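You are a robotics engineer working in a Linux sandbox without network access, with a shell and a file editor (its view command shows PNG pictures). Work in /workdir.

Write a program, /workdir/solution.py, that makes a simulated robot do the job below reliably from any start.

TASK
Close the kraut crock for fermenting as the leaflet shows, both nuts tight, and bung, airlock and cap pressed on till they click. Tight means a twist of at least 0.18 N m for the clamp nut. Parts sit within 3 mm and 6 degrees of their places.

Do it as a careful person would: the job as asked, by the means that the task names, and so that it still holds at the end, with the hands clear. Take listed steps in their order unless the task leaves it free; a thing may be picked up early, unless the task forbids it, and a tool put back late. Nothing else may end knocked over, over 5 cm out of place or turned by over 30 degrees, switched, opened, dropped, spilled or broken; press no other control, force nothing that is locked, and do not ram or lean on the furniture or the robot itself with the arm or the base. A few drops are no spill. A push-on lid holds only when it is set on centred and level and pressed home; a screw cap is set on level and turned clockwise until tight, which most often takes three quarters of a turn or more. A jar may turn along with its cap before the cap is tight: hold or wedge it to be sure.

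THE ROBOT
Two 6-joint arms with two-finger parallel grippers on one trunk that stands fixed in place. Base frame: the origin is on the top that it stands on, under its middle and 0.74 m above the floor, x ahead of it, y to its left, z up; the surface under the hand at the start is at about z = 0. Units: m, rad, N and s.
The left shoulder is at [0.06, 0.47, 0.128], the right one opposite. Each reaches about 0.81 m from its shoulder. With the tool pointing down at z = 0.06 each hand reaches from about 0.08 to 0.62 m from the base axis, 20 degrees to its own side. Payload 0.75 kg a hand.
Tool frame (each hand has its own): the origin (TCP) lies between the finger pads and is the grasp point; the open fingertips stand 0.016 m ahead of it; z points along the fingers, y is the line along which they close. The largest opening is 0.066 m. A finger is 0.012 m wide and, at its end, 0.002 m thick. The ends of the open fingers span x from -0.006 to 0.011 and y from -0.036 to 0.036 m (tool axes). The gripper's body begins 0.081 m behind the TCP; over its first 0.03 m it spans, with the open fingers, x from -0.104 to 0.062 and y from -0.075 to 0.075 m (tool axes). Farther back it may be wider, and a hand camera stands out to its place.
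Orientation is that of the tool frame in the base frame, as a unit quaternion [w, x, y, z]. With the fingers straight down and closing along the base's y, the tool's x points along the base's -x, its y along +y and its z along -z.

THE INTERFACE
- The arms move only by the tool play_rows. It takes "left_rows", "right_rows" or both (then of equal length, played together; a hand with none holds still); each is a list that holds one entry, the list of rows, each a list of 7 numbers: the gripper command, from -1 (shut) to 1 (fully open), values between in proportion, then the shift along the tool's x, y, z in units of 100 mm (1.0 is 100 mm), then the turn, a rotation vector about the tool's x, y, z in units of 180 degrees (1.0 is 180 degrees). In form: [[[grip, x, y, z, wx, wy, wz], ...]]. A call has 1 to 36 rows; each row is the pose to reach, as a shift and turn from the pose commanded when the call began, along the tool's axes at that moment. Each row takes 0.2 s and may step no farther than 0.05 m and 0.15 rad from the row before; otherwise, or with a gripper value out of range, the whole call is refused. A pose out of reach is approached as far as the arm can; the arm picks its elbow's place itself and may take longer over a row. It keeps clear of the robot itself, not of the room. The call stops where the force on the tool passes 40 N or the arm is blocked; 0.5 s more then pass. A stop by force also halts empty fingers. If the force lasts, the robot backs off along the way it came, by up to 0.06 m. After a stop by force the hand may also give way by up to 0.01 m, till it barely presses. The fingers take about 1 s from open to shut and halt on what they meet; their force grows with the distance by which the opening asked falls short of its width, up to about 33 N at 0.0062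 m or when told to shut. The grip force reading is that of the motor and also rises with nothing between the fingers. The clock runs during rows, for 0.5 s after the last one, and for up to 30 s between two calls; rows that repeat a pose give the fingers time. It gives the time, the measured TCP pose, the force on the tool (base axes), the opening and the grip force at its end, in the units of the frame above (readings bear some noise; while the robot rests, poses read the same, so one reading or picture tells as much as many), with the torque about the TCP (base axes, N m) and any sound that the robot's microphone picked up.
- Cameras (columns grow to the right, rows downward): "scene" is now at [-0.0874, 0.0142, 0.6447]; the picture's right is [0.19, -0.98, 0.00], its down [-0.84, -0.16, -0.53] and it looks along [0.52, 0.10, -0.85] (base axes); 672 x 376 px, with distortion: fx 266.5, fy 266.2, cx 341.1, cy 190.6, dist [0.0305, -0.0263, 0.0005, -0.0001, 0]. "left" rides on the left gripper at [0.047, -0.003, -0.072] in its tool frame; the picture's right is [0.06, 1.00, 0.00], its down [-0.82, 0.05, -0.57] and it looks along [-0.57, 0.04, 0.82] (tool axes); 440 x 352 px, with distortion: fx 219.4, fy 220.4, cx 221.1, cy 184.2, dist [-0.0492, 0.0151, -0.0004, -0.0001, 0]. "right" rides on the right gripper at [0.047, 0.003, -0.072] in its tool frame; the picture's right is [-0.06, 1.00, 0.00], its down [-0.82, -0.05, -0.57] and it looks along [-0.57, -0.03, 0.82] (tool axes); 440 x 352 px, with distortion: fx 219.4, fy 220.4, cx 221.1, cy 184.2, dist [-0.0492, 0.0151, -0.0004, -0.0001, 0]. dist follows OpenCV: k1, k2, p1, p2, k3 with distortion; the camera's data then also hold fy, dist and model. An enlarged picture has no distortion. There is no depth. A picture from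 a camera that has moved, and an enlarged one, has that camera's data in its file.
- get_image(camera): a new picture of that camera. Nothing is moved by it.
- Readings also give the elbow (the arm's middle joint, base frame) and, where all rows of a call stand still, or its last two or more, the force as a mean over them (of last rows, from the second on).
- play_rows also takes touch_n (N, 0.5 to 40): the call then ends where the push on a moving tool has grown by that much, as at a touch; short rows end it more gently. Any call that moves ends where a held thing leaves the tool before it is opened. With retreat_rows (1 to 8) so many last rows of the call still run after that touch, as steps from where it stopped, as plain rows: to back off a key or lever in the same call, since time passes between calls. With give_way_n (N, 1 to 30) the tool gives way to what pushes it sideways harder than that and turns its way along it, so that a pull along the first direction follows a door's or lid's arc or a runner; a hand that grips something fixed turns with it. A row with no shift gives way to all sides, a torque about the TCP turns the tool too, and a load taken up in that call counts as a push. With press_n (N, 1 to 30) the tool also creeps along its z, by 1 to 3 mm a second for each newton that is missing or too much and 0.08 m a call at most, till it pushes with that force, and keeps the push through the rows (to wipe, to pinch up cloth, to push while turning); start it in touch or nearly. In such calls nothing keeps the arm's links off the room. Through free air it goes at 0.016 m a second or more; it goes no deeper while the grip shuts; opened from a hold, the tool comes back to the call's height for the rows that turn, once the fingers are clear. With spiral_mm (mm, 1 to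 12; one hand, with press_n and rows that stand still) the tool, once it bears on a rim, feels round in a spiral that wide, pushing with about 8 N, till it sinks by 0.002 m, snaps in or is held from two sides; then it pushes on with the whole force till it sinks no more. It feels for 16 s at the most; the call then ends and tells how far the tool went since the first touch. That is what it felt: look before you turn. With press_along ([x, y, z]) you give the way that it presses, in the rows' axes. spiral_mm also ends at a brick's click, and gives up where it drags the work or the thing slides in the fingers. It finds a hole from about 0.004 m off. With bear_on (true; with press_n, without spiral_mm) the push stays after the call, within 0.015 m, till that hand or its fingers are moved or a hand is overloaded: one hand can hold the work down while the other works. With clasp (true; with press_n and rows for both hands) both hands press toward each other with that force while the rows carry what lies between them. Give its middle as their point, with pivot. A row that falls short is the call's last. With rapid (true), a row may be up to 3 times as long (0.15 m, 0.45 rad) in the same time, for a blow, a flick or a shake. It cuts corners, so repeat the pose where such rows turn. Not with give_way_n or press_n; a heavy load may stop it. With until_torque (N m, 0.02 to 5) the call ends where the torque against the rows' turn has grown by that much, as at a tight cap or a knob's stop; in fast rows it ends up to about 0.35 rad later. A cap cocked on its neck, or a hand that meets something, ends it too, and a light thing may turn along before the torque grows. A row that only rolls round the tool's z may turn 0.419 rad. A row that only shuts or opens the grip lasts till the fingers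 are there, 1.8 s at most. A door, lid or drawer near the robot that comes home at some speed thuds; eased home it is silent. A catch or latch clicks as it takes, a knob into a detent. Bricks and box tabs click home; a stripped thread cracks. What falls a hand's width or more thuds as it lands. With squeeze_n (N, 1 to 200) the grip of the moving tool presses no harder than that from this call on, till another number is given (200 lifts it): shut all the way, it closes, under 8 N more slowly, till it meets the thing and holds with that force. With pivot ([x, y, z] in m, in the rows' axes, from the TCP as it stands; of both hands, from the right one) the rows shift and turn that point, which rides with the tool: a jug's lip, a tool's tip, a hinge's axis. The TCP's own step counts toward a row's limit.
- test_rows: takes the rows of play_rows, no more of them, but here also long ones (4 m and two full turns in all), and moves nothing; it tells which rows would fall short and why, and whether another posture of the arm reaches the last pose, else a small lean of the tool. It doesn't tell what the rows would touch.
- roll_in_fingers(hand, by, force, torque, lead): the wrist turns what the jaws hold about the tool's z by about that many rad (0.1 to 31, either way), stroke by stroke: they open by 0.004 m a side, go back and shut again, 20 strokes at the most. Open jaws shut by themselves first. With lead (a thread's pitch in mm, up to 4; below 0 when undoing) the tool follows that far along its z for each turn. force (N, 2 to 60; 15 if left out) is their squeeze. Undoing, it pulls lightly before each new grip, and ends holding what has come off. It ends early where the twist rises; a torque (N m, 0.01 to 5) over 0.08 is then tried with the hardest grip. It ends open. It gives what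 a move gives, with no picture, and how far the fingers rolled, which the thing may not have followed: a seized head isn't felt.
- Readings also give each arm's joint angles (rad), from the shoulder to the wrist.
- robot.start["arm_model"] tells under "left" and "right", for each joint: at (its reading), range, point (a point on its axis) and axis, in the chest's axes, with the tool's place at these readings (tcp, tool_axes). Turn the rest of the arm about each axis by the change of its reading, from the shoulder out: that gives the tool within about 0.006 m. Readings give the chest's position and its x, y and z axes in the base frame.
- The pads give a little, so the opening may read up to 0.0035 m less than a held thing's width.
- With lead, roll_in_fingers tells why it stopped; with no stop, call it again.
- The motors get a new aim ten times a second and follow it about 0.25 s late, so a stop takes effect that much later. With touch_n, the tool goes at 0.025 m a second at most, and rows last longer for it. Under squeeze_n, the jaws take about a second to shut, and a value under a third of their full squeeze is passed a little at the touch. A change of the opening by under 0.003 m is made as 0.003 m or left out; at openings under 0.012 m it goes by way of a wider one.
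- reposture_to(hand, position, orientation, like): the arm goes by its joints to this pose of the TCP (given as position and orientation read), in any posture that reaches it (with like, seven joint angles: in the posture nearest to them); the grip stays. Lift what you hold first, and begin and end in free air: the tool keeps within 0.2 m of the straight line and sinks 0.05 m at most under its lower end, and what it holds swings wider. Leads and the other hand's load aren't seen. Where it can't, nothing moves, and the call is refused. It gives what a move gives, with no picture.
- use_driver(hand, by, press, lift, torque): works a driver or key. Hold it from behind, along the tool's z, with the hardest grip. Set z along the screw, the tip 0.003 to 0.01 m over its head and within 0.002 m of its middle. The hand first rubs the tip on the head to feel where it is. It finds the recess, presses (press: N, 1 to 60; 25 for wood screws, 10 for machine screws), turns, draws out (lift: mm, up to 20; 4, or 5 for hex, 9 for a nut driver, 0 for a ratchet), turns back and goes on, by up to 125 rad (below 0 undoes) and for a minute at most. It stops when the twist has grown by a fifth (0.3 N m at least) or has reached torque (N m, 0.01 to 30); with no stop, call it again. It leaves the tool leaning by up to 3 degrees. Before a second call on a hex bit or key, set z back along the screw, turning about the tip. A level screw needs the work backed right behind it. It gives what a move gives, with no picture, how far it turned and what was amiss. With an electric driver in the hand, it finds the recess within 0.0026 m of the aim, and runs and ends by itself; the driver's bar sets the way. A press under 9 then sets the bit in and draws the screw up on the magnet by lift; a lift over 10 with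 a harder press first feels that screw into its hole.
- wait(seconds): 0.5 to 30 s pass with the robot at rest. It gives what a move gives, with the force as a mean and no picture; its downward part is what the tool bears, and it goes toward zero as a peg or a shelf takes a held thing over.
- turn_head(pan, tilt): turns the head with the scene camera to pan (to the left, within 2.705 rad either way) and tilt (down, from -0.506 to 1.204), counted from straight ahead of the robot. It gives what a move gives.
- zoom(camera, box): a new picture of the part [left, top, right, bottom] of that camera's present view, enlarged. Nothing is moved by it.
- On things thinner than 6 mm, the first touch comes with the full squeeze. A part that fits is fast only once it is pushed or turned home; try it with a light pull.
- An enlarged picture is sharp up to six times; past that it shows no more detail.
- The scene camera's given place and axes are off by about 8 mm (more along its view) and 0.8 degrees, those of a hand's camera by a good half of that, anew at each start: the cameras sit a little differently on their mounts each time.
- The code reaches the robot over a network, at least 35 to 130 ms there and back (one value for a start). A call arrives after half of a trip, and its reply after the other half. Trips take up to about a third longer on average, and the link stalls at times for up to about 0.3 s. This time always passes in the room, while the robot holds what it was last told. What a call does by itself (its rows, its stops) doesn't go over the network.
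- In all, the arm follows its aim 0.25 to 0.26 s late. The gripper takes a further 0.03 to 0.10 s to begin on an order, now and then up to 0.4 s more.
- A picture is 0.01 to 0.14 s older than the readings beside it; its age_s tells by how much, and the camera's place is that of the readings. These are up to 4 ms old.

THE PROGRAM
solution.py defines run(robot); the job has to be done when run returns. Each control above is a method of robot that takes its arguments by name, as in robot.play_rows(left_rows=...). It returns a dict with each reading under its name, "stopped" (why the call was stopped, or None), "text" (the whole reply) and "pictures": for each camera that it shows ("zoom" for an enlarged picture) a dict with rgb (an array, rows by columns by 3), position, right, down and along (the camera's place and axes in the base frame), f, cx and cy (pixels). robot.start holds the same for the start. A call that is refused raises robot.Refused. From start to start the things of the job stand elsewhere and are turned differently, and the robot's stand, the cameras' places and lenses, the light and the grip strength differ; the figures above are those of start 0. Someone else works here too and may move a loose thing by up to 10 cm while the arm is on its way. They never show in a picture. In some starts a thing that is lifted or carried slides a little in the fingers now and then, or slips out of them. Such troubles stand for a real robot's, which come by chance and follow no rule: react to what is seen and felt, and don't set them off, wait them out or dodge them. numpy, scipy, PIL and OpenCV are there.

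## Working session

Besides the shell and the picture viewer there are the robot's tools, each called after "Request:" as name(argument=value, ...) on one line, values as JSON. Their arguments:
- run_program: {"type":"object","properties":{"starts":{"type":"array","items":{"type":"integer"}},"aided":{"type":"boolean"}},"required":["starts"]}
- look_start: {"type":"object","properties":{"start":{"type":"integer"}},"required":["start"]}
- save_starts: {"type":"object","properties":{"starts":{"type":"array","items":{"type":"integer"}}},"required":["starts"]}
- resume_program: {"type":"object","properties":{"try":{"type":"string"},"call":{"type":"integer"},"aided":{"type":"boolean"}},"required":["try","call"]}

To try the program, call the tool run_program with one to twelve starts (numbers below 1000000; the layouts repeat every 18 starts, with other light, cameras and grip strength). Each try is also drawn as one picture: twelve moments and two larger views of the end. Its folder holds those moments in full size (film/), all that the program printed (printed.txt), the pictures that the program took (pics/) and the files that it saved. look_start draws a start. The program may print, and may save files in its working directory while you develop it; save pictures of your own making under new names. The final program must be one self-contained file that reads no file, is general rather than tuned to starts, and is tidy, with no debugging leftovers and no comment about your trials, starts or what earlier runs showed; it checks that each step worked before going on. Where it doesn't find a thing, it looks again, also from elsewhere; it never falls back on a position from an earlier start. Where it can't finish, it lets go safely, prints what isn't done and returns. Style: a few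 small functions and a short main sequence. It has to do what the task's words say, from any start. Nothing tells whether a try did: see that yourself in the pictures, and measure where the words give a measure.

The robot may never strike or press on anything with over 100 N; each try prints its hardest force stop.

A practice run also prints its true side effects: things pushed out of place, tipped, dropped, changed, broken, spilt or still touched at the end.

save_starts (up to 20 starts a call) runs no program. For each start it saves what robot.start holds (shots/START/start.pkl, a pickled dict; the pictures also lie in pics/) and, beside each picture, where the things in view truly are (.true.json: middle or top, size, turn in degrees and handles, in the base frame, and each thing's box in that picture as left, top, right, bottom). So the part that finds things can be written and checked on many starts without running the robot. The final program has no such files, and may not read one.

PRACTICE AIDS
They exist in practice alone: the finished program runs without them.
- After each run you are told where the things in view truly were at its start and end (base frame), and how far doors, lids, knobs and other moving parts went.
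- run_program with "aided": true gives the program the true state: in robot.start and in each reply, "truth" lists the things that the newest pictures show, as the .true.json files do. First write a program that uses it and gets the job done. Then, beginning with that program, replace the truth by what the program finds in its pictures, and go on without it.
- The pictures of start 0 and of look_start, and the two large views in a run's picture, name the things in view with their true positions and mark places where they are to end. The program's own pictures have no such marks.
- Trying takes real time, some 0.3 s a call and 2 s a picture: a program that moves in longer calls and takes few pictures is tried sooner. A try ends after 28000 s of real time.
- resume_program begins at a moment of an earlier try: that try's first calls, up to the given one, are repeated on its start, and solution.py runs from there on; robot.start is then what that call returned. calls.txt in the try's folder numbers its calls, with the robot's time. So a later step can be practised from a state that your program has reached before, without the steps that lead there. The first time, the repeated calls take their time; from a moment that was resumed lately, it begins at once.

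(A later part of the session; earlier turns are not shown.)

```bash
cd /workdir; cat src/c_*.py
```

```text
# ---------------------------------------------------------------- fitting shapes to pictures

def camera_pose(shot):
    axes = Rotation.from_matrix(np.array([shot['right'], shot['down'], shot['along']]).T)
    return frame(shot['position'], axes.as_rotvec())


class Picture:
    def __init__(self, shot, pose):
        self.pose, self.rgb = pose, shot['rgb']
        self.f, self.centre = shot['f'], np.array([shot['cx'], shot['cy']])
        self.size = np.array(self.rgb.shape[1::-1])
        lab = cv2.cvtColor(self.rgb.astype(np.float32) / 255, cv2.COLOR_RGB2Lab)
        self.lab = cv2.GaussianBlur(lab, (0, 0), 0.6) * np.float32([1, 1.5, 1.5])
        self.screen, self.tints = np.full(self.rgb.shape[:2], 9, np.float32), None

    def pixels(self, pose, points):
        seen = apply(inv(self.pose) @ pose, points)
        return self.centre + self.f * seen[..., :2] / np.maximum(seen[..., 2:], 0.005), seen[..., 2]

    def on_level(self, pixels, height):
        rays = np.concatenate([(pixels - self.centre) / self.f, np.ones_like(pixels[..., :1])], -1) @ self.pose[:3, :3].T
        return self.pose[:3, 3] + rays * (height - self.pose[2, 3]) / np.minimum(rays[..., 2:], -0.01)

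    def depths(self, bodies):
        """Depth map of (shape, pose) pairs."""
        depth, outlines, ranges = np.full_like(self.screen, 9), [np.zeros((0, 4, 2))], [[]]
        for shape, pose in bodies:
            eye = (inv(pose) @ self.pose)[:3, 3]
            uv, z = self.pixels(pose, shape.quads[(shape.normals * (eye - shape.quads[:, 0])).sum(1) > 0])
            shown = (z.min(1) > 0.005) & (uv.max(1) > 0).all(1) & (uv.min(1) < self.size).all(1)
            outlines.append(uv[shown])
            ranges.append(z[shown].mean(1))
        outlines, ranges = np.rint(np.vstack(outlines) * 8).astype(np.int32), np.concatenate(ranges)
        for i in np.argsort(-ranges):
            cv2.fillConvexPoly(depth, outlines[i], ranges[i], 8, 3)
        return depth

    def hide_behind(self, bodies, margin=4):
        self.screen = np.minimum(self.screen, cv2.erode(self.depths(bodies), np.ones((2 * margin + 1,) * 2)))

    def with_hidden(self, bodies):
        """A copy in which what lies behind the bodies is left out."""
        picture = copy.copy(self)
        picture.hide_behind(bodies, 2)
        return picture

    def visible(self, shape, pose, depth):
        """Indices of the shape's edges that should show."""
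        front = (shape.sides * ((inv(pose) @ self.pose)[:3, 3] - shape.points)[:, None]).sum(2) > 0
        uv, z = self.pixels(pose, shape.points)
        edge = (front[:, 0] != front[:, 1]) | (shape.sharp & front.all(1))
        i = np.flatnonzero(edge & (z > 0.01) & (uv > 4).all(1) & (uv < self.size - 5).all(1))
        u, v = np.rint(uv[i]).astype(int).T
        return i[z[i] < np.minimum(cv2.dilate(depth, np.ones((3, 3))), self.screen)[v, u] + 0.004]

    def edges(self, shape, pose, i):
        """Middles, directions and weights (by length) of edges in the picture."""
        uv = self.pixels(pose, shape.points[i])[0]
        along = (self.pixels(pose, shape.points[i] + shape.along[i] / 10)[0] - uv) * 10
        return uv, unit(along), np.minimum(norm(along) / 5, 2)

    def match(self, shape, pose, i, reach):
        """For each edge: the best step in the picture within reach pixels, its normal, weight and strength."""
        uv, along, length = self.edges(shape, pose, i)
        if not len(i):
            return uv, along, length, length
        across, offsets = along[:, ::-1] * (1, -1), np.arange(-2 * reach - 3, 2 * reach + 4) / 2
        profile = sum(sample(self.lab, (uv + k * along)[:, None] + offsets[:, None] * across[:, None])
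                      for k in (-1.5, 0, 1.5)) / 3
        steps = norm(profile[:, 2:] - profile[:, :-2])
        a, b, c, offsets = steps[:, :-2], steps[:, 1:-1], steps[:, 2:], offsets[2:-2]
        peaks = b * (b > a) * (b >= c)
        best = np.arange(len(i)), np.argmax(peaks * np.exp(-(offsets / reach) ** 2), 1)
        offset = offsets[best[1]] + np.clip((a - c) / np.minimum(a - 2 * b + c, -1e-6), -1, 1)[best] / 4
        return uv + offset[:, None] * across, across, length, peaks[best] ** 2 / (peaks[best] ** 2 + 25)


def sample(image, uv):
    return cv2.remap(image, uv.astype(np.float32), None, cv2.INTER_LINEAR, borderMode=cv2.BORDER_REPLICATE)


@dataclass
class Fit:
    x: np.ndarray
    covariance: np.ndarray
    matched: np.ndarray
    expected: np.ndarray

    def quality(self, bodies=slice(None)):
        """Share of the visible edges that were found."""
        return self.matched[bodies].sum() / max(self.expected[bodies].sum(), 10)


def fit(pictures, scene, sigma, reaches=(8, 5, 3, 2, 2), start=None):
    """Finds the x (prior: 0 +- sigma) for which scene(x), one list of (shape, pose) a picture, fits best."""
    x = np.zeros(len(sigma)) if start is None else start
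    for reach in reaches:
        found = []
        for picture, bodies in zip(pictures, scene(x)):
            depth = picture.depths(bodies)
            for shape, pose in bodies:
                i = picture.visible(shape, pose, depth)
                found.append((picture, i, *picture.match(shape, pose, i, reach)))

        def misfit(y):
            return np.concatenate([((picture.pixels(pose, shape.points[i])[0] - uv) * across).sum(1)
                                   for (shape, pose), (picture, i, uv, across, *_)
                                   in zip(itertools.chain(*scene(y)), found)])

        length, strength = (np.concatenate([f[k] for f in found]) for k in (4, 5))
        before = misfit(x)
        slopes = np.stack([(misfit(x + step / 1000) - before) * 1000 for step in np.diag(sigma)], 1)
        after = before
        for scale in np.maximum(0.35, reach / 3 * 0.75 ** np.arange(8)):
            weight = length * strength / (1 + (after / scale) ** 2) ** 2 / (1 + scale ** 2)
            covariance = inv(slopes.T @ (weight[:, None] * slopes) + np.eye(len(x)))
            step = -covariance @ (slopes.T @ (weight * before) + x / sigma)
            after = before + slopes @ step
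        x = x + step * sigma
    body = np.repeat(np.arange(len(found)), [len(f[1]) for f in found])
    matched, expected = (np.bincount(body, length * hit, len(found)) for hit in ((abs(after) < 1) & (strength > 0.2), 1))
    return Fit(x, covariance * np.outer(sigma, sigma), matched, expected)


def search(picture, scenes, reach):
    """Slides each list of (shape, pose) up to reach pixels across the picture; gives the best one's index and shift."""
    step = max(1.0, reach / 14)
    lab = cv2.GaussianBlur(picture.lab, (0, 0), step * 0.7)
    gx, gy = (cv2.Sobel(lab, -1, *d) * step for d in ((1, 0), (0, 1)))
    steps = np.array([norm(gx * np.sin(a) - gy * np.cos(a)) for a in np.arange(12) * np.pi / 12])
    steps = (steps - np.roll(steps, 6, 0)) / (steps + 30) * (picture.screen > 0.12)
    steps = np.pad(steps, [(0, 0)] + [(int(reach) + 2,) * 2] * 2)
    offsets = np.arange(-reach, reach + 0.1, step)
    shifts, scores = np.stack(np.meshgrid(offsets, offsets), -1).reshape(-1, 1, 2), []
    for bodies in scenes:
        depth = picture.depths(bodies)
        edges = [picture.edges(shape, pose, picture.visible(shape, pose, depth)) for shape, pose in bodies]
        uv, along, length = (np.concatenate(column) for column in zip(*edges))
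        some = slice(None, None, len(uv) // 400 + 1)
        u, v = np.rint(uv[some] + shifts + int(reach) + 2).astype(int).transpose(2, 0, 1)
        bins = np.rint(np.arctan2(along[some, 1], along[some, 0]) * 12 / np.pi).astype(int) % 12
        scores.append(steps[bins, v, u] @ length[some] / (length[some].sum() + 10))
    best, shift = np.unravel_index(np.argmax(scores), np.shape(scores))
    return best, shifts[shift, 0]


def measure(picture, scenes, basis, reach, sigma):
    """Fits the likeliest list of (shape, pose) as one body that lies up to reach metres aside.

    It shifts along and turns about the axes of basis. Gives the new poses and the fit's quality.
    """
    def fitted(bodies, start):
        def scene(x):
            return [[(shape, basis @ nudge(x) @ inv(basis) @ pose) for shape, pose in bodies]]

        result = fit([picture], scene, sigma, (10, 8, 5, 3, 2, 2) if start.any() else (6, 4, 3, 2, 2), start)
        return [pose for _, pose in scene(result.x)[0]], result.quality()

    uv, distance = picture.pixels(basis, np.eye(4, 3, -1) * MM)
    best, shift = search(picture, scenes, reach * picture.f / distance[0])
    slopes = (uv[1:] - uv[0]).T / MM * sigma[:3]
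    start = np.r_[sigma[:3] * (shift @ inv(slopes @ slopes.T + np.eye(2)) @ slopes), 0, 0, 0]
    return max(fitted(scenes[0], np.zeros(6)), fitted(scenes[best], start), key=lambda found: found[1])


def measure_one(picture, shape, poses, reach, sigma, basis=None):
    basis = frame(apply(poses[0], shape.middle)) if basis is None else basis
    (pose,), quality = measure(picture, [[(shape, pose)] for pose in poses], basis, reach, sigma)
    return pose, quality


class Camera:
    """Subclasses give lens (a whole picture), viewpoint and shoot(box)."""

    def whole(self):
        return self.shoot([0, 0, *self.lens.size.tolist()])

    def close_up(self, point, radius):
        x, y, z = apply(inv(self.viewpoint), point)
        z, size = max(z, 0.01), self.lens.size
        height = np.clip(2.4 * self.lens.f * max(radius, 0.04) / z + 8, size[1] / 6, size[1])
        half = size * height / size[1] / 2
        centre = np.clip(self.lens.centre + self.lens.f * np.array([x, y]) / z, half, size - half)
        return self.shoot(np.r_[centre - half, centre + half].round(1).tolist())


class Head(Camera):
    def __init__(self, robot):
        self.robot, self.correction = robot, np.eye(4)
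        robot.turn_head(pan=0.0, tilt=1.0)
        shot = robot.get_image(camera='scene')['pictures']['scene']
        self.lens = Picture(shot, camera_pose(shot))

    @property
    def viewpoint(self):
        return self.correction @ self.lens.pose

    def shoot(self, box):
        shot = self.robot.zoom(camera='scene', box=box)['pictures']['zoom']
        return Picture(shot, self.correction @ camera_pose(shot))

    def overview(self):
        return [self.shoot((np.tile(self.lens.size, 2) * (x, y, x + 0.54, y + 0.54)).round().tolist())
                for x in (0.0, 0.46) for y in (0.08, 0.46)]
```

```bash
cd /workdir; cat src/d_*.py
```

```text
# ---------------------------------------------------------------- the parts and where they are

# Colour against the table's: log red/green, log blue/green, log brightness; then the tolerance of each.
COLOURS = {
    'crock': (0.47, -0.47, -0.80, 0.20, 0.22, 0.35), 'holder': (0.44, -0.55, -0.50, 0.12, 0.15, 0.35),
    'lid': (0.35, -0.52, -0.05, 0.12, 0.16, 0.35), 'grid': (0.13, -0.12, 0.45, 0.09, 0.09, 0.32),
    'stone': (0.14, -0.14, -0.10, 0.09, 0.09, 0.50), 'seal': (0.95, -0.45, -0.55, 0.40, 0.22, 0.60),
    'nut': (-0.42, 0.42, -0.45, 0.27, 0.25, 0.60), 'bung': (0.13, -0.07, -0.95, 0.16, 0.16, 0.50),
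    'cup': (0.05, -0.075, 0.27, 0.05, 0.05, 0.25), 'bell': (1.30, -0.15, -0.65, 0.40, 0.20, 0.55),
    'cap': (0.33, -1.50, -0.25, 0.22, 0.60, 0.50),
}
TABLE = (0, 0, -0.2, 0.07, 0.07, 0.45)
CELL = 0.003
AREA = np.dstack(np.meshgrid(np.arange(-0.1, 0.7, CELL), np.arange(-0.58, 0.7, CELL), indexing='ij'))
OPEN_TABLE = (norm(AREA) > 0.075) & ((AREA[..., 0] > 0.08) | (abs(AREA[..., 1]) < 0.36))
LYING = {'cup': 16.5, 'bell': 10.75, 'nut': 13.95, 'bung': 13.3}


@dataclass(eq=False)
class Part:
    kind: str
    pose: np.ndarray = None
    in_hand: np.ndarray = None
    fitted: bool = False
    squashed: Shape = None
    not_at: np.ndarray = None
    misses: int = 0

    @property
    def shape(self):
        return self.squashed or SHAPES[self.kind]

    @property
    def body(self):
        return self.shape, self.pose

    @property
    def middle(self):
        return apply(self.pose, self.shape.middle)

    def rests(self, position, step=5):
        """The ways in which it can lie on the table with its middle over a position, in groups."""
        middle = self.shape.middle
        turns = spin('z', np.arange(0, 180 if self.kind in ('crock', 'lid') else 360, step) * DEG)
        ways = [(np.eye(4)[None] if self.kind not in ('crock', 'holder', 'lid', 'stone') else turns, middle[2])]
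        if self.kind in LYING:
            ways.append((turns[::2] @ spin('y', np.pi / 2), LYING[self.kind] * MM))
        return [frame((*position[:2], height)) @ turned @ frame(-middle) for turned, height in ways]


def best_turn(picture, bodies, widest):
    """The turn about the first body's axis at which lugs, ears and nuts fit best; the round middle is left out."""
    shape, axis = bodies[0]
    turns = axis @ spin('z', np.arange(-widest, widest + 1, 3) * DEG) @ inv(axis)
    return turns[search(picture.with_hidden([(DRUM, axis @ up(2 * shape.middle[2]))]),
                        [[(shape, turn @ pose) for shape, pose in bodies] for turn in turns], 6)[0]]


def locate(picture, part, groups, reach, sigma):
    """The best fit of a part from groups of poses, and its quality. What lies on its side is tried end for end."""
    tried = [measure_one(picture, part.shape, poses, reach, sigma) for poses in groups]
    pose = max(tried, key=lambda found: found[1])[0]
    if 1 < tilt(pose) < 2.1:
        waist = np.array([0, 0, 0.0384]) if part.kind == 'cup' else part.shape.middle
        swapped = pose @ frame(waist) @ spin('y', np.pi) @ frame(-waist)
        tried.append(measure_one(picture, part.shape, [swapped], reach, sigma))
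    elif part.kind in ('crock', 'lid'):
        tried.append(measure_one(picture, part.shape, [best_turn(picture, [(part.shape, pose)], 90) @ pose], 0.004, sigma))
    return max(tried, key=lambda found: found[1])


def tints(picture):
    """Each pixel's colour against that of the table round it, as in COLOURS."""
    r, g, b = np.log(cv2.GaussianBlur(picture.rgb.astype(np.float32), (0, 0), 0.8) + 10).transpose(2, 0, 1)
    colour = np.dstack([r - g, b - g, (r + g + b) / 3])
    ground = picture.on_level(np.dstack(np.meshgrid(*map(np.arange, picture.size))), 0)
    bare = (norm((ground[..., :2] - (0.25, 0.05)) / (0.35, 0.55)) < 1) & (picture.screen > 8)
    if not bare.any():
        return colour * np.nan
    usual = np.median(colour[bare], 0)
    table = (abs(colour - usual) < (0.06, 0.06, 0.4)).all(2).astype(np.float32)[..., None]
    near = cv2.blur(np.dstack([(colour - usual) * table, table]), (91, 91))
    return colour - usual - near[..., :3] / (near[..., 3:] + 0.02)


def has_colour(picture, part, pose):
    """Whether the part's colour shows where it would be in a pose."""
    shown = picture.depths([(part.shape, pose)]) < np.minimum(picture.screen + 0.004, 8)
    colour = np.array(COLOURS[part.kind])
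    alike = (abs(tints(picture)[shown] - colour[:3]) < colour[3:] * (1.3, 1.3, 3)).all(1)
    return alike.sum() > 0.4 * len(alike) + 30


def from_above(pictures, colour, height):
    """Map over AREA of where the pictures show a colour, and of where they see at all."""
    points = np.dstack([AREA, AREA[..., 0] * 0 + height])
    alike, seen = np.zeros((2, *AREA.shape[:2]), np.float32)
    for picture in pictures:
        if picture.tints is None:
            picture.tints = tints(picture)
        uv = picture.pixels(np.eye(4), points)[0]
        shown = (sample(picture.screen, uv) > 8) & ((uv > 0) & (uv < picture.size)).all(2)
        alike += shown * sample((abs(picture.tints - colour[:3]) < colour[3:]).all(2).astype(np.float32), uv)
        seen += shown
    return alike / np.maximum(seen, 1), seen > 0


def sightings(part, pictures):
    """Places where a patch of the part's colour and size lies on the table, the likeliest first."""
    shape = part.shape
    alike, seen = from_above(pictures, COLOURS[part.kind], shape.middle[2])
    other = np.maximum(alike, seen - from_above(pictures, TABLE, shape.middle[2])[0])
    span = int(shape.radius * 1.5 / CELL) + 5
    r = np.hypot(*np.mgrid[-span:span + 1, -span:span + 1]) * CELL / (shape.radius + CELL)
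    ring = (r > 1.15) & (r <= r[0, span])
    score = np.minimum(cv2.filter2D(alike, -1, (r < 1) * (1 - 0.3 * r * r)) * CELL ** 2 / shape.area, 1.2)
    score *= np.maximum(0, 1 - 1.3 * cv2.filter2D(other, -1, ring / ring.sum())) ** 2 * OPEN_TABLE
    for _ in range(3):
        if score.max() < 0.12:
            return
        distance = norm(AREA - AREA[np.unravel_index(score.argmax(), score.shape)])
        score[distance < max(shape.radius, 0.03)] = 0
        yield np.r_[np.average(AREA[distance < shape.radius], 0, alike[distance < shape.radius] + 1e-6), shape.middle[2]]


class Bench:
    """All that is known about the things on the table."""

    def __init__(self, head, arms):
        self.head, self.arms = head, arms
        kinds = 'leaflet crock holder lid grid seal stone stone cap bell nut nut bung cup'
        self.parts = [Part(kind) for kind in kinds.split()]
        self.crock = self.named('crock')[0]
        self.fixtures = [(POST, np.eye(4))] + [(ARM_BASE, frame(arm.shoulder * (1, 1, 0))) for arm in arms]

    def named(self, *kinds):
        return [part for kind in kinds for part in self.parts if part.kind == kind]

    def known(self, but=()):
        return [part for part in self.parts if part.pose is not None and part not in but]

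    def bodies(self, but=()):
        return self.fixtures + [part.body for part in self.known(but)]

    def assembly(self, but=None):
        """The crock and the parts that show on it."""
        hidden = [but] + self.named('grid', 'stone') * self.named('lid')[0].fitted
        return [self.crock] + [part for part in self.parts if part.fitted and part not in hidden]

    def clicks(self):
        """Push fits heard going home, less those heard coming loose."""
        return sum(arm.clicks for arm in self.arms)

    def move_crock(self, motion):
        for part in self.parts:
            if part.fitted or part is self.crock:
                part.pose = motion @ part.pose

    def find_leaflet(self, doubt):
        """The leaflet stands somewhere at the back, facing the robot; doubt is that of the table's height in mm."""
        picture, leaflet = self.head.whole(), self.named('leaflet')[0]
        picture.hide_behind(self.bodies([leaflet]), 2)
        groups = [[frame((x, y, 0), (0, 0, yaw * DEG)) for y in (0, -0.15, 0.15) for yaw in range(-105, -74, 3)]
                  for x in (0.58, 0.65, 0.72)]
        pose, quality = locate(picture, leaflet, groups, 0.1, spread([60, 60, doubt], [doubt / 8, doubt / 8, 5]))
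        if quality > 0.5:
            leaflet.pose = pose

    def identify(self, part, camera, position, doubt):
        """Looks closely at a position, and takes the part's pose from there if its outline fits."""
        picture = camera.close_up(position, part.shape.radius + 0.015)
        if camera in self.arms:
            camera.masked(picture)
        picture.hide_behind(self.bodies([part]), 2)
        sigma = spread([30, 30, doubt], [doubt / 8, doubt / 8, 6])
        pose, quality = locate(picture, part, part.rests(position), 0.012 + part.shape.radius / 4, sigma)
        if quality > 0.42:
            part.pose = pose
        return quality > 0.42

    def spot(self, camera, parts, doubt=2.0, pictures=None):
        """Looks for those of the parts that have no pose."""
        missing = [part for part in parts if part.pose is None and part.kind in COLOURS]
        if missing:
            pictures = pictures or camera.overview()
            for picture in pictures:
                picture.hide_behind(self.bodies())
        for part in missing:
            places = [place for place in sightings(part, pictures)
                      if camera is not self.head or part.not_at is None or norm(place - part.not_at) > 0.02]
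            if any(self.identify(part, camera, place, doubt) for place in places):
                for picture in pictures:
                    picture.hide_behind([part.body])

    def crock_motion(self, picture, parts, reach, widest):
        """How the crock has slid and turned (by up to some degrees) in a picture, and the fit's quality."""
        def slid(motion, reach):
            poses, quality = measure(picture, [[(part.shape, motion @ part.pose) for part in parts]],
                                     motion @ self.crock.pose @ up(0.13), reach,
                                     spread([reach / MM, reach / MM, 0.05], [0.005, 0.005, 3]))
            return poses[0] @ inv(self.crock.pose), quality

        motion, quality = slid(np.eye(4), reach)
        turn = best_turn(picture, [(part.shape, motion @ part.pose) for part in parts], widest) if widest else np.eye(4)
        return (motion, quality) if turn[0, 0] > 0.9999 else max((motion, quality), slid(turn @ motion, 0.006), key=lambda f: f[1])

    def follow_crock(self):
        """Measures the crock, with all that is on it, from the head; searches round about if it has moved."""
        for reach in (0.012, 0.11, 0.012):
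            picture = self.head.close_up(apply(self.crock.pose, np.array([0, 0, 0.1])), 0.09 + reach)
            motion, quality = self.crock_motion(picture, self.assembly(), reach, 90)
            if quality > 0.5 or reach > 0.1:
                self.move_crock(motion)
            if quality > 0.5 and reach < 0.1:
                return
        raise Trouble('the crock is not to be seen')

    def find_on_crock(self, part, place):
        """Looks from the head for a part at or near its place on the crock."""
        picture = self.head.close_up(place[:3, 3], 0.09)
        picture.hide_behind([other.body for other in self.assembly(but=part)], 1)
        tilts = [frame(turn=(x * DEG, y * DEG, 0)) for x in (0, -4, 4) for y in (0, -4, 4)]
        groups = [[place], [place @ up(0.004) @ tilted for tilted in tilts]] + [[part.pose]] * (part.pose is not None)
        pose, quality = locate(picture, part, groups, 0.012, spread([8, 8, 1], [2, 2, 5]))
        part.pose = pose if quality > 0.4 and has_colour(picture, part, pose) else None

    def refresh(self):
        """Forgets loose parts where the head sees bare table, and looks for all that are missing."""
        pictures = self.head.overview()
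        loose = [part for part in self.parts if not part.fitted and part.kind in HANDLES]
        bare = from_above(pictures, TABLE, 0.005)[0]
        for part in loose:
            if part.pose is not None:
                i, j = np.rint((apply(part.pose, part.shape.cloud)[:, :2] - AREA[0, 0]) / CELL).astype(int).T
                if bare[i.clip(0, len(bare) - 1), j.clip(0, bare.shape[1] - 1)].mean() > 0.8:
                    part.pose = None
        self.spot(self.head, loose, pictures=pictures)

    def level(self):
        """Corrects the head camera's height and tilt so that the large things stand upright on z = 0."""
        rows = [np.eye(3, 4) / (0.015, 0.014, 0.014, 1)]
        for part in self.known(self.named('leaflet')):
            rows.append(np.r_[1, part.middle[:2], part.pose[2, 3]] * part.shape.radius / 0.06 / MM)
            rows.append(np.c_[np.eye(2, 3, 1), -part.pose[:2, 2]] * part.shape.radius / 0.1 / (0.4 * DEG))
        height, along_x, along_y = least_squares(lambda p: np.vstack(rows) @ np.r_[p, -1], np.zeros(3), loss='soft_l1').x
        correction = frame((0, 0, -height), (-along_y, along_x, 0))
        self.head.correction = correction @ self.head.correction
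        for part in self.known():
            part.pose = correction @ part.pose
            self.stand(part)

    def stand(self, part):
        """Sets a measured part upright on the table, sliding it along the head's line of sight."""
        eye, middle = self.head.viewpoint[:3, 3], part.shape.middle
        position = eye + (part.middle - eye) * (middle[2] - eye[2]) / (part.middle[2] - eye[2])
        part.pose = frame(position, (0, 0, np.arctan2(part.pose[1, 0], part.pose[0, 0]))) @ frame(-middle)

    def take_stock(self):
        """Levels the head camera by the large things, then looks for the rest."""
        large = self.named('crock', 'holder', 'lid', 'grid')
        self.find_leaflet(12)
        self.spot(self.head, large, doubt=12)
        self.level()
        for part in large:
            if part.pose is not None:
                self.identify(part, self.head, part.middle, 6)
        self.level()
        self.find_leaflet(3)
        self.spot(self.head, self.parts)
```

```bash
cd /workdir; cat src/e_*.py src/f_*.py
```

```text
# ---------------------------------------------------------------- the arms

STICTION = np.array([2.5, 18, 6, 4, 6, 4]) / 1000
DITHER = np.array([5, 0, 12, 8, 12, 8]) / 1000
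SAG = np.array([0, -10, -6, 0, 0, 0]) / 1000
SAG_WHEN_STRETCHED = np.array([0, -23, 0, 0, 0, 0]) / 1000
STIFFNESS = np.array([200, 150, 280, 120, 120, 13])
WIDEST = 0.066


def pointing(position, yaw=0.0, lean=0.0, toward=None):
    """Tool pose that points down, leaning so that the fingers point toward an azimuth."""
    toward = yaw if toward is None else toward
    return frame(position) @ spin('z', toward) @ spin('y', -lean) @ spin('z', yaw - toward) @ spin('y', np.pi)


class Arm(Camera):
    """Joint angles q are those read by the motors; poses are true ones, as far as calibrated."""

    def __init__(self, robot, side):
        self.robot, self.side, self.sign = robot, side, 1 if side == 'left' else -1
        model = robot.start['arm_model'][side]
        shoulder, elbow, wrist, tcp = np.array([*(model['point'][j] for j in (1, 3, 5)), model['tcp']])
        self.shoulder = shoulder + robot.start['chest position']
        self.upper, self.fore, self.hand = norm(elbow - shoulder), norm(wrist - elbow), norm(tcp - wrist)
        self.crook = np.arccos((elbow - shoulder)[2] / self.upper) - model['at'][1]
        self.low, self.high = np.array([[-1.32, -1.7, 0.72, -2.2, 0.3, -2.92], [1.32, 1.17, 2.95, 2.2, 2.12, 2.92]])
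        self.errors, self.mount_error, self.sightings, self.clicks = np.zeros(18), np.zeros(6), [], 0
        self.read(robot.start)
        self.lens = Picture(robot.start['pictures'][side], None)
        self.mount = inv(self.forward(self.q)) @ camera_pose(robot.start['pictures'][side])
        self.aim, self.sag, self.grip, self.load = self.q, np.zeros(6), 1.0, None
        self.troubled, self.trim = False, np.eye(4)

    def forearm(self, q):
        return (frame(self.shoulder) @ spin('z', q[..., 0]) @ spin('y', q[..., 1] + self.crook) @ up(self.upper)
                @ spin('y', q[..., 2] - self.crook))

    def forward(self, q):
        return (self.forearm(q) @ up(self.fore) @ spin('z', q[..., 3]) @ spin('y', q[..., 4]) @ spin('z', q[..., 5])
                @ up(self.hand))

    def inverse(self, pose, least_bend=0.0):
        x, y, z = np.moveaxis(pose[..., :3, 3] - self.hand * pose[..., :3, 2] - self.shoulder, -1, 0)
        cosine = (x * x + y * y + z * z - self.upper ** 2 - self.fore ** 2) / (2 * self.upper * self.fore)
        swing, bend = np.arctan2(y, x), np.arccos(np.clip(cosine, -1, np.cos(least_bend)))
        lift = np.arctan2(np.hypot(x, y), z) - np.arctan2(self.fore * np.sin(bend), self.upper + self.fore * np.cos(bend))
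        r = spin('y', -lift - bend) @ spin('z', -swing) @ pose
        return np.stack([swing, lift - self.crook, bend + self.crook, np.arctan2(r[..., 1, 2], r[..., 0, 2]),
                         tilt(r), np.arctan2(r[..., 2, 1], -r[..., 2, 0])], -1)

    def tool_at(self, q, errors=None):
        errors = self.errors if errors is None else errors
        return self.trim @ nudge(errors[6:12]) @ self.forward(q + errors[:6])

    def camera_at(self, q, errors=None):
        errors = self.errors if errors is None else errors
        return self.tool_at(q, errors) @ nudge_about(self.mount[:3, 3], errors[12:]) @ self.mount

    def joints_for(self, pose):
        return self.inverse(inv(self.trim @ nudge(self.errors[6:12])) @ pose, 0.5 + self.errors[2]) - self.errors[:6]

    def slack(self, q):
        """How far the joints are inside their useful range."""
        return np.minimum(q - self.low, self.high - q).min(-1)

    def holding(self, q):
        """The aim that holds the joints at q against gravity."""
        return q + SAG + SAG_WHEN_STRETCHED * np.sin(q[..., 1:2] + self.crook) + self.sag

    def learn_sag(self, error):
        self.sag = np.clip(self.sag + error, -0.015, 0.015)

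    @property
    def tool(self):
        return self.tool_at(self.q)

    def read(self, reply):
        w, x, y, z = reply[self.side + '_orientation']
        self.q = self.inverse(frame(reply[self.side + '_position'], Rotation.from_quat([x, y, z, w]).as_rotvec()))
        self.opening, self.reply = reply[self.side + '_grip_width'], reply
        self.clicks += str(reply.get('heard')).count('snap') - str(reply.get('heard')).count('pop')

    def rows(self, path, start):
        steps = twist(inv(self.forward(start)) @ self.forward(np.array(path))) * np.repeat([10, 1 / np.pi], 3)
        for before, turn in zip(steps[:-1, 3:], steps[1:, 3:]):
            if norm(turn - before) > 1:
                turn -= 2 * unit(turn)
        return {self.side + '_rows': [[[self.grip, *step] for step in steps.tolist()]]}

    def play(self, path, **options):
        """Plays joint aims as rows. Tells whether they all ran; any stop but one on torque is trouble."""
        path = self.between([self.aim, *path])
        for first in range(0, len(path), 20):
            piece = path[first:first + 20]
            self.read(self.robot.play_rows(**self.rows(piece, self.aim), **options))
            stop = self.reply['stopped']
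            self.aim = self.q if stop else piece[-1]
            if stop and 'torque grew' in stop:
                return False
            if stop or abs(self.aim - self.q).max() > 0.2:
                self.anchor(self.holding(self.q))
                raise Trouble(f'the arm was held up: {stop}')
        return True

    def between(self, waypoints, pace=1.0):
        """Joint aims through the waypoints, close enough to be rows."""
        path = []
        for a, b in zip(waypoints, waypoints[1:]):
            poses = self.forward(np.linspace(a, b, 9))
            steps = twist(inv(poses[:-1]) @ poses[1:])
            count = 8 * max(norm(steps[:, :3]).max() / 0.04, norm(steps[:, 3:]).max() / 0.13) / pace
            path += list(np.linspace(a, b, int(count) + 2)[1:])
        return path

    def can_follow(self, waypoints):
        """Asks the robot whether this way keeps clear of its own body."""
        path = self.between(waypoints)
        path = path[::-1][::len(path) // 30 + 1][::-1]
        return 'every row is in reach' in self.robot.test_rows(**self.rows(path, self.aim))['text']

    def anchor(self, aim):
        """Commands an aim close by outright, so that later rows count from a known pose."""
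        self.aim, pose = aim, self.forward(aim)
        self.read(self.robot.reposture_to(hand=self.side, position=pose[:3, 3].tolist(), like=np.insert(aim, 2, 0).tolist(),
                                          orientation=np.roll(Rotation.from_matrix(pose[:3, :3]).as_quat(), 1).tolist()))

    def follow(self, path, free=True, **options):
        """Takes the joints along a path, drawing each against its friction; in free air it learns their sag."""
        path = np.array([self.q, *path])
        ways, mark = np.zeros_like(path), self.q
        for i, q in enumerate(path[1:], 1):
            moved = abs(q - mark) > 0.002
            ways[i], mark = np.where(moved, np.sign(q - mark), ways[i - 1]), np.where(moved, q, mark)
        aims = (self.holding(path) + STICTION * ways)[1:]
        done = self.play([*aims, aims[-1]], **options)
        if done and free:
            self.learn_sag(0.5 * (path[-1] - self.q) * abs(ways[-1]))
        return done

    def line(self, goal, step=0.01, **options):
        """Takes the tool straight to a pose."""
        start = self.tool
        way = twist(inv(start) @ goal)
        count = int(max(norm(way[:3]) / step, norm(way[3:]) / 0.08)) + 1
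        return self.follow(self.joints_for(start @ nudge(np.outer(np.arange(1, count + 1) / count, way))), **options)

    def shoulder_still(self, goal):
        """Joints that reach the goal's position with the shoulder, the stickiest joint, left where it is."""
        q = self.joints_for(goal)
        slopes = twist(inv(goal) @ self.tool_at(q + np.eye(6) * 1e-4)).T * 1e4 / spread(0.2, 0.6)[:, None]
        lag = self.q[1] - q[1]
        return q + np.insert(np.linalg.lstsq(np.delete(slopes, 1, 1), -slopes[:, 1] * lag, None)[0], 1, lag)

    def settle(self, goal, within=0.5, point=(0, 0, 0)):
        """Brings a point of the tool within some mm of its goal, shaking the joints free of their friction."""
        for _ in range(3):
            if abs(self.joints_for(goal)[1] - self.q[1]) > 0.009:
                self.line(goal)
        for attempt in range(5):
            error = apply(goal, np.array(point)) - apply(self.tool, np.array(point))
            if norm(error * (1, 1, 0.4)) < within * MM and norm(twist(inv(goal) @ self.tool)[3:]) < 0.03:
                return
            q = self.shoulder_still(goal)
            aim = frame(apply(goal, np.array(point)) - apply(self.tool_at(q), np.array(point))) @ goal
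            q = self.shoulder_still(aim)
            if attempt:
                self.learn_sag(0.6 * (self.shoulder_still(frame(error) @ aim) - q))
            self.play([self.holding(q) + DITHER * share for share in (*(-0.82) ** np.arange(13), 0, 0)])

    def swung(self, pose, height):
        """The pose as the shoulder alone would lift it by a height."""
        return self.tool_at(self.joints_for(pose) - np.eye(6)[1] * height / norm((pose[:3, 3] - self.shoulder)[:2]))

    def lower(self, depth):
        """Lets the tool down, or till it bears lightly, by the shoulder alone: the other joints stay as settled."""
        lever = norm((self.tool[:3, 3] - self.shoulder)[:2])
        goal = self.q[1] + depth / lever
        for _ in range(30):
            level, left = self.holding(self.q)[1] + STICTION[1], goal - self.q[1]
            aim = level + min(left, 0.016)
            if left < 0.0005 / lever or self.aim[1] > level + 0.024:
                return
            lifts = np.linspace(self.aim[1], max(aim, self.aim[1] + np.clip(left, 0.003, 0.008)), 4)[[1, 2, 3, 3]]
            self.play([np.r_[self.aim[0], lift, self.aim[2:]] for lift in lifts])

    def relax(self):
        self.play([self.holding(self.q)] * 2)

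    def press(self, goal, force, point):
        """Aims at a pose and so far beyond it that a point of the tool presses straight down with a force."""
        q = self.joints_for(goal)
        heights = (self.tool_at(q + np.eye(7, 6, -1) * 1e-4) @ np.r_[point, 1])[:, 2]
        torques = force * (heights[0] - heights[1:]) * 1e4
        aim = self.holding(q) + torques / STIFFNESS + STICTION * np.tanh(torques)
        self.play(self.between([self.aim, aim], 0.1) + [aim] * 2)

    def open(self, width):
        self.grip = float(np.clip(2 * width / WIDEST - 1, -1, 1))
        self.play([self.aim])

    def close(self, force):
        self.grip = -1.0
        self.play([self.aim], squeeze_n=force)

    @property
    def viewpoint(self):
        return self.camera_at(self.q)

    def shoot(self, box):
        shot = self.robot.zoom(camera=self.side, box=box)['pictures']['zoom']
        self.q = self.inverse(camera_pose(shot) @ inv(self.mount))
        return Picture(shot, self.viewpoint)

    def masked(self, picture):
        picture.hide_behind(fingers(FINGERS, self.tool, self.opening))
        return picture

    def overview(self):
        return [self.masked(self.whole())]

    def calibrate_mount(self):
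        """Finds how the camera sits, from the fingers' outlines at two openings."""
        views = []
        for self.grip in (0.0, 1.0):
            self.play([self.aim])
            views.append((self.whole(), self.tool, self.opening))
        result = fit([view[0] for view in views],
                     lambda x: [fingers(FINGER_TIPS, tool @ inv(nudge_about(self.mount[:3, 3], x)), opening)
                                for _, tool, opening in views], spread(4, 0.4), (14, 10, 6, 4, 2, 2))
        self.errors[12:] = self.mount_error = result.x

    def calibrate_joints(self, picture, landmarks):
        """Adds where the landmarks show the camera to be, and solves for the joints' offsets anew."""
        def seen_from(x):
            return [(shape, picture.pose @ inv(picture.pose @ nudge(x)) @ pose) for shape, pose in landmarks]

        rolls = np.outer(np.arange(-8, 9, 2) * DEG, np.eye(6)[5])
        best, (du, dv) = search(picture, [seen_from(x) for x in rolls], 42 if len(self.sightings) < 3 else 14)
        start = rolls[best] + np.array([0, 0, 0, dv, -du, 0]) * 0.85 / picture.f
        result = fit([picture], lambda x: [seen_from(x)], spread(15, 4), (12, 10, 8, 5, 3, 2, 2), start)
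        if result.quality() < 0.5 or result.matched.sum() < 60:
            return
        weights = np.linalg.cholesky(inv(9 * result.covariance + np.diag(spread(0.7, 0.2) ** 2))).T
        self.sightings.append((self.q, inv(picture.pose @ nudge(result.x)), weights))
        qs, measured, weights = map(np.array, zip(*self.sightings))
        prior, sigma = np.r_[np.zeros(12), self.mount_error], np.r_[[2 * DEG] * 6, spread([10, 10, 2], [0.3, 0.3, 1]), spread(1, 0.3)]

        def misfit(errors):
            seen = weights @ twist(measured @ self.camera_at(qs, errors))[..., None]
            return np.r_[seen.ravel(), (errors - prior) / sigma]

        self.errors = least_squares(misfit, self.errors, x_scale=sigma, loss='soft_l1', f_scale=2).x


# ---------------------------------------------------------------- planning

@dataclass
class Handle:
    """Where a part is gripped (mm, its own frame), how wide it is there, and how far the fingers open."""
    point: tuple
    width: float
    opening: float
    force: float = 30


HANDLES = {
    'grid': Handle((0, 0, 25), 14, 28), 'stone': Handle((0, 28, 23), 14.4, 22),
    'seal': Handle((0, 62, 8.5), 8.6, 20), 'lid': Handle((0, 0, 19.5), 43.6, 60),
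    'nut': Handle((0, 0, 9), 27.9, 42), 'bung': Handle((0, 0, 20), 30, 44, 12),
    'cup': Handle((0, 0, 48), 33, 48), 'bell': Handle((0, 0, 28.5), 21.5, 34), 'cap': Handle((0, 0, 8), 39.7, 54),
}
PAD = np.array([0.0025, 0, 0.011])
ROUND = spin('z', np.arange(0, 360, 10) * DEG)
HOVER = 0.045
STEEPEST = 51 * DEG


def grasps(kind):
    """Tool poses in the part's frame."""
    turns = {'stone': ROUND, 'lid': ROUND, 'seal': ROUND[::18]}.get(kind, ROUND[:1])
    leans = np.arange(-140, 141, 5 if kind == 'cup' else 10) if kind in LYING else np.arange(-50, 51, 10)
    tools = turns[:, None] @ spin('y', np.pi - leans * DEG) @ frame(-PAD)
    return frame(np.array(HANDLES[kind].point) * MM) @ tools.reshape(-1, 4, 4)


def twins(kind, pose):
    """The poses in which the part looks the same."""
    return pose @ {'stone': ROUND[:1], 'lid': ROUND[::18]}.get(kind, ROUND)


def cloud(*skins):
    return np.vstack([skin.reshape(-1, 3) for skin in skins]) * MM


TIP_CLOUD = cloud(loft(oblong(-12, 16, 1, 18, -22), oblong(-2, 8.5, 0, 2, 16), 6))
KNUCKLE_CLOUD = cloud(loft(oblong(-24, 30, 2, 27, -68), oblong(-18, 23, 2, 25, -36), 14))
BODY_CLOUD = cloud(block(-30, 30, 75, -110, -70, 16), block(36, 62, 16, -110, -63, 12),
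                   block(-115, -30, 28, -135, -82, 16), block(-40, 40, 40, -240, -110, 22))


class Terrain:
    """Height maps of the things on the table, swollen by a few margins."""
    CORNER, STEP, MARGINS = np.array([-0.3, -0.9]), 0.002, (0, 0.002, 0.008, 0.018)

    def __init__(self, bodies):
        quads = np.vstack([apply(pose, shape.quads[shape.normals @ pose[2, :3] > 0.01]) for shape, pose in bodies])
        heights, tops = np.zeros((620, 900), np.float32), quads[..., 2].max(1)
        outlines = self.cells(quads)[..., ::-1].astype(np.int32)
        for i in np.argsort(tops):
            cv2.fillConvexPoly(heights, np.ascontiguousarray(outlines[i]), tops[i])
        heights[:, :self.cells(np.array([0, SIDE_WALL]))[1]] = 1
        self.maps = [cv2.dilate(heights + (heights > 0) * np.float32(margin),
                                cv2.getStructuringElement(cv2.MORPH_ELLIPSE, (2 * round(margin / self.STEP) + 1,) * 2))
                     for margin in self.MARGINS]

    def cells(self, points):
        return np.rint((points[..., :2] - self.CORNER) / self.STEP).astype(int).clip(0, (619, 899))

    def crowding(self, poses, points, costs, sag=0.0):
        """For each pose, the cost of the tightest margin that one of the points breaks."""
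        moved = points @ poses[:, :3, :3].transpose(0, 2, 1) + poses[:, None, :3, 3]
        i, j = self.cells(moved).transpose(2, 0, 1)
        return np.max([(moved[..., 2] - sag < heights[i, j]).any(1) * cost for heights, cost in zip(self.maps, costs)], 0)

    def cost(self, arm, q, openings, load=None):
        """How closely postures come to things; 100 or more is a collision."""
        tools = arm.tool_at(q)
        tips, knuckles = (np.vstack([(points + (0, opening / 2, 0)) * (1, side, 1) for side in (1, -1) for opening in openings])
                          for points in (TIP_CLOUD, KNUCKLE_CLOUD))
        cost = self.crowding(tools, tips, (100, 1.5, 0.3, 0.05))
        cost += self.crowding(tools, np.vstack([knuckles, BODY_CLOUD]), (100, 100, 5, 0.4), 0.008)
        cost += self.crowding(arm.forearm(q), cloud(block(-30, 30, 30, 60, 300, 30)), (100, 100, 5, 0.4), 0.01)
        return cost if load is None else cost + self.crowding(tools, load, (100, 100, 1, 0.2), 0.005)


SIDE_WALL = -0.575


def reach_costs(arm, tools, terrain, handle, hover):
    """The cost of working at each tool pose, coming from hover above it; infinite where it can't be done."""
    cost, lean = np.full(tools.shape[:-2], np.inf), np.pi - tilt(tools)
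    usable = (lean < STEEPEST) & (abs(tools[..., 2, 1]) < 0.36)
    if usable.any():
        q, above = (arm.joints_for(up(height) @ tools[usable]) for height in (0.002, hover))
        slack = np.minimum(arm.slack(q), arm.slack(above))
        costs = np.where(slack > 0, 3 * lean[usable] ** 2 + 3 * np.maximum(0.15 - slack, 0) + 0.03 * abs(q[:, 5])
                         + 6 * tools[usable][:, 2, 1] ** 2, np.inf)
        costs[slack > 0] += terrain.cost(arm, q[slack > 0], (handle.width * MM, handle.opening * MM)) if (slack > 0).any() else 0
        cost[usable] = np.where(costs < 100, costs, np.inf)
    return cost


@dataclass
class Target:
    """The poses that a part may be let go at, and from how high above it comes down."""
    poses: np.ndarray
    hover: float = HOVER
    fuss: float = 1.0


@dataclass
class Move:
    cost: float
    arm: Arm
    grasp: np.ndarray
    target: Target


class Planner:
    """Chooses the arm and grasp that take a part to its target, by way of the table if need be."""

    def __init__(self, bench, part):
        self.arms, self.part, self.terrain = bench.arms, part, Terrain(bench.bodies([part]))
        self.grasps, self.handle = grasps(part.kind), HANDLES[part.kind]

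    def costs(self, target):
        """Indexed by arm, pose and grasp."""
        tools = target.poses[:, None] @ self.grasps
        return target.fuss * np.array([reach_costs(arm, tools, self.terrain, self.handle, target.hover) for arm in self.arms])

    def free_spots(self, tilts):
        """Targets on the table with room round them, those nearest to both arms first."""
        spots = np.array([(x, y) for x in np.arange(0.17, 0.47, 0.03) for y in np.arange(-0.3, 0.31, 0.03)])
        for spot in spots[np.argsort(norm((spots - (0.28, 0)) * (1, 1.3)))]:
            poses = np.vstack(self.part.rests(spot, 15 if self.part.kind in LYING else 45))
            poses = poses[np.isin(np.rint(tilt(poses) / DEG), tilts)]
            for pose in poses[self.terrain.crowding(up(0.001) @ poses, self.part.shape.cloud, (1, 1, 1, 1)) == 0]:
                yield Target(twins(self.part.kind, pose))

    def spot_for_load(self, arm):
        for spot in self.free_spots((0, 90)):
            if reach_costs(arm, spot.poses @ inv(self.part.in_hand), self.terrain, self.handle, HOVER).min() < 3:
                return spot
        raise Trouble(f'no place to put the {self.part.kind} down')

    def first_move(self, target):
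        here = twins(self.part.kind, self.part.pose)
        picking, ending = self.costs(Target(here)), self.costs(target).min(1)

        def move(placing, target, later=0.0):
            total = picking + placing[:, None]
            arm, twin, grasp = np.unravel_index(total.argmin(), total.shape)
            return Move(total.min() + later, self.arms[arm], inv(self.part.pose) @ here[twin] @ self.grasps[grasp], target)

        if not np.isfinite(picking).any() or not np.isfinite(ending).any():
            raise Trouble(f'no way to grip the {self.part.kind} where it is or where it goes')
        best, least = move(ending, target), picking.min() + ending.min() + 1.5
        lying = self.part.kind == 'cup' or tilt(self.part.pose) > 2
        for count, spot in enumerate(self.free_spots([90 if lying else 0])):
            if best.cost < least + 0.3 + count * 0.02:
                break
            resting = self.costs(spot).min(1)
            best = min(best, move(resting, spot, min((resting + ending).min(), 30) + 1.5), key=lambda m: m.cost)
        if not np.isfinite(best.cost):
            raise Trouble(f'no way to move the {self.part.kind}')
        return best


def raised(arm, q, height, shift):
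    """A posture above q, drawn in toward the shoulder as far as that takes."""
    tool = arm.tool_at(q)
    tool = frame((*shift, max(0, height - tool[2, 3]))) @ tool
    wrist = apply(tool, np.array([0, 0, -arm.hand])) - arm.shoulder
    excess = max(0, norm(wrist[:2]) - np.sqrt(max(0.59 ** 2 - wrist[2] ** 2, 0.01)))
    return arm.joints_for(frame(-excess * unit(wrist * (1, 1, 0))) @ tool).clip(arm.low, arm.high)


def travel(bench, arm, goal):
    """Takes the arm to a posture by the clearest of many ways over the things."""
    held = arm.load
    terrain = Terrain(bench.bodies([held]))
    load = apply(held.in_hand, held.shape.cloud[::len(held.shape.cloud) // 250 + 1]) if held else None
    random, ways = np.random.default_rng(0), [[arm.q, goal]]
    for height, scatter in itertools.product(np.arange(0.1, 0.37, 0.03), (0, 0.03, 0.06)):
        ways.append([arm.q, *[raised(arm, q, height, random.normal(size=2) * scatter) for q in (arm.q, goal)], goal])

    def cost(way):
        path = np.array(arm.between(way, 0.4))
        costs = terrain.cost(arm, path, [arm.opening], load)
        return np.where(costs < 100, costs, 1e4).sum() + len(path) * 0.01

    for way in sorted(ways, key=cost)[:6]:
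        if cost(way) < 1e4 and arm.can_follow(way):
            if not arm.follow(arm.between(way, 0.65 if held else 0.8)):
                raise Trouble('the arm was stopped on its way: ' + str(arm.reply['stopped']))
            return
    raise Trouble('no clear way for the arm')
```

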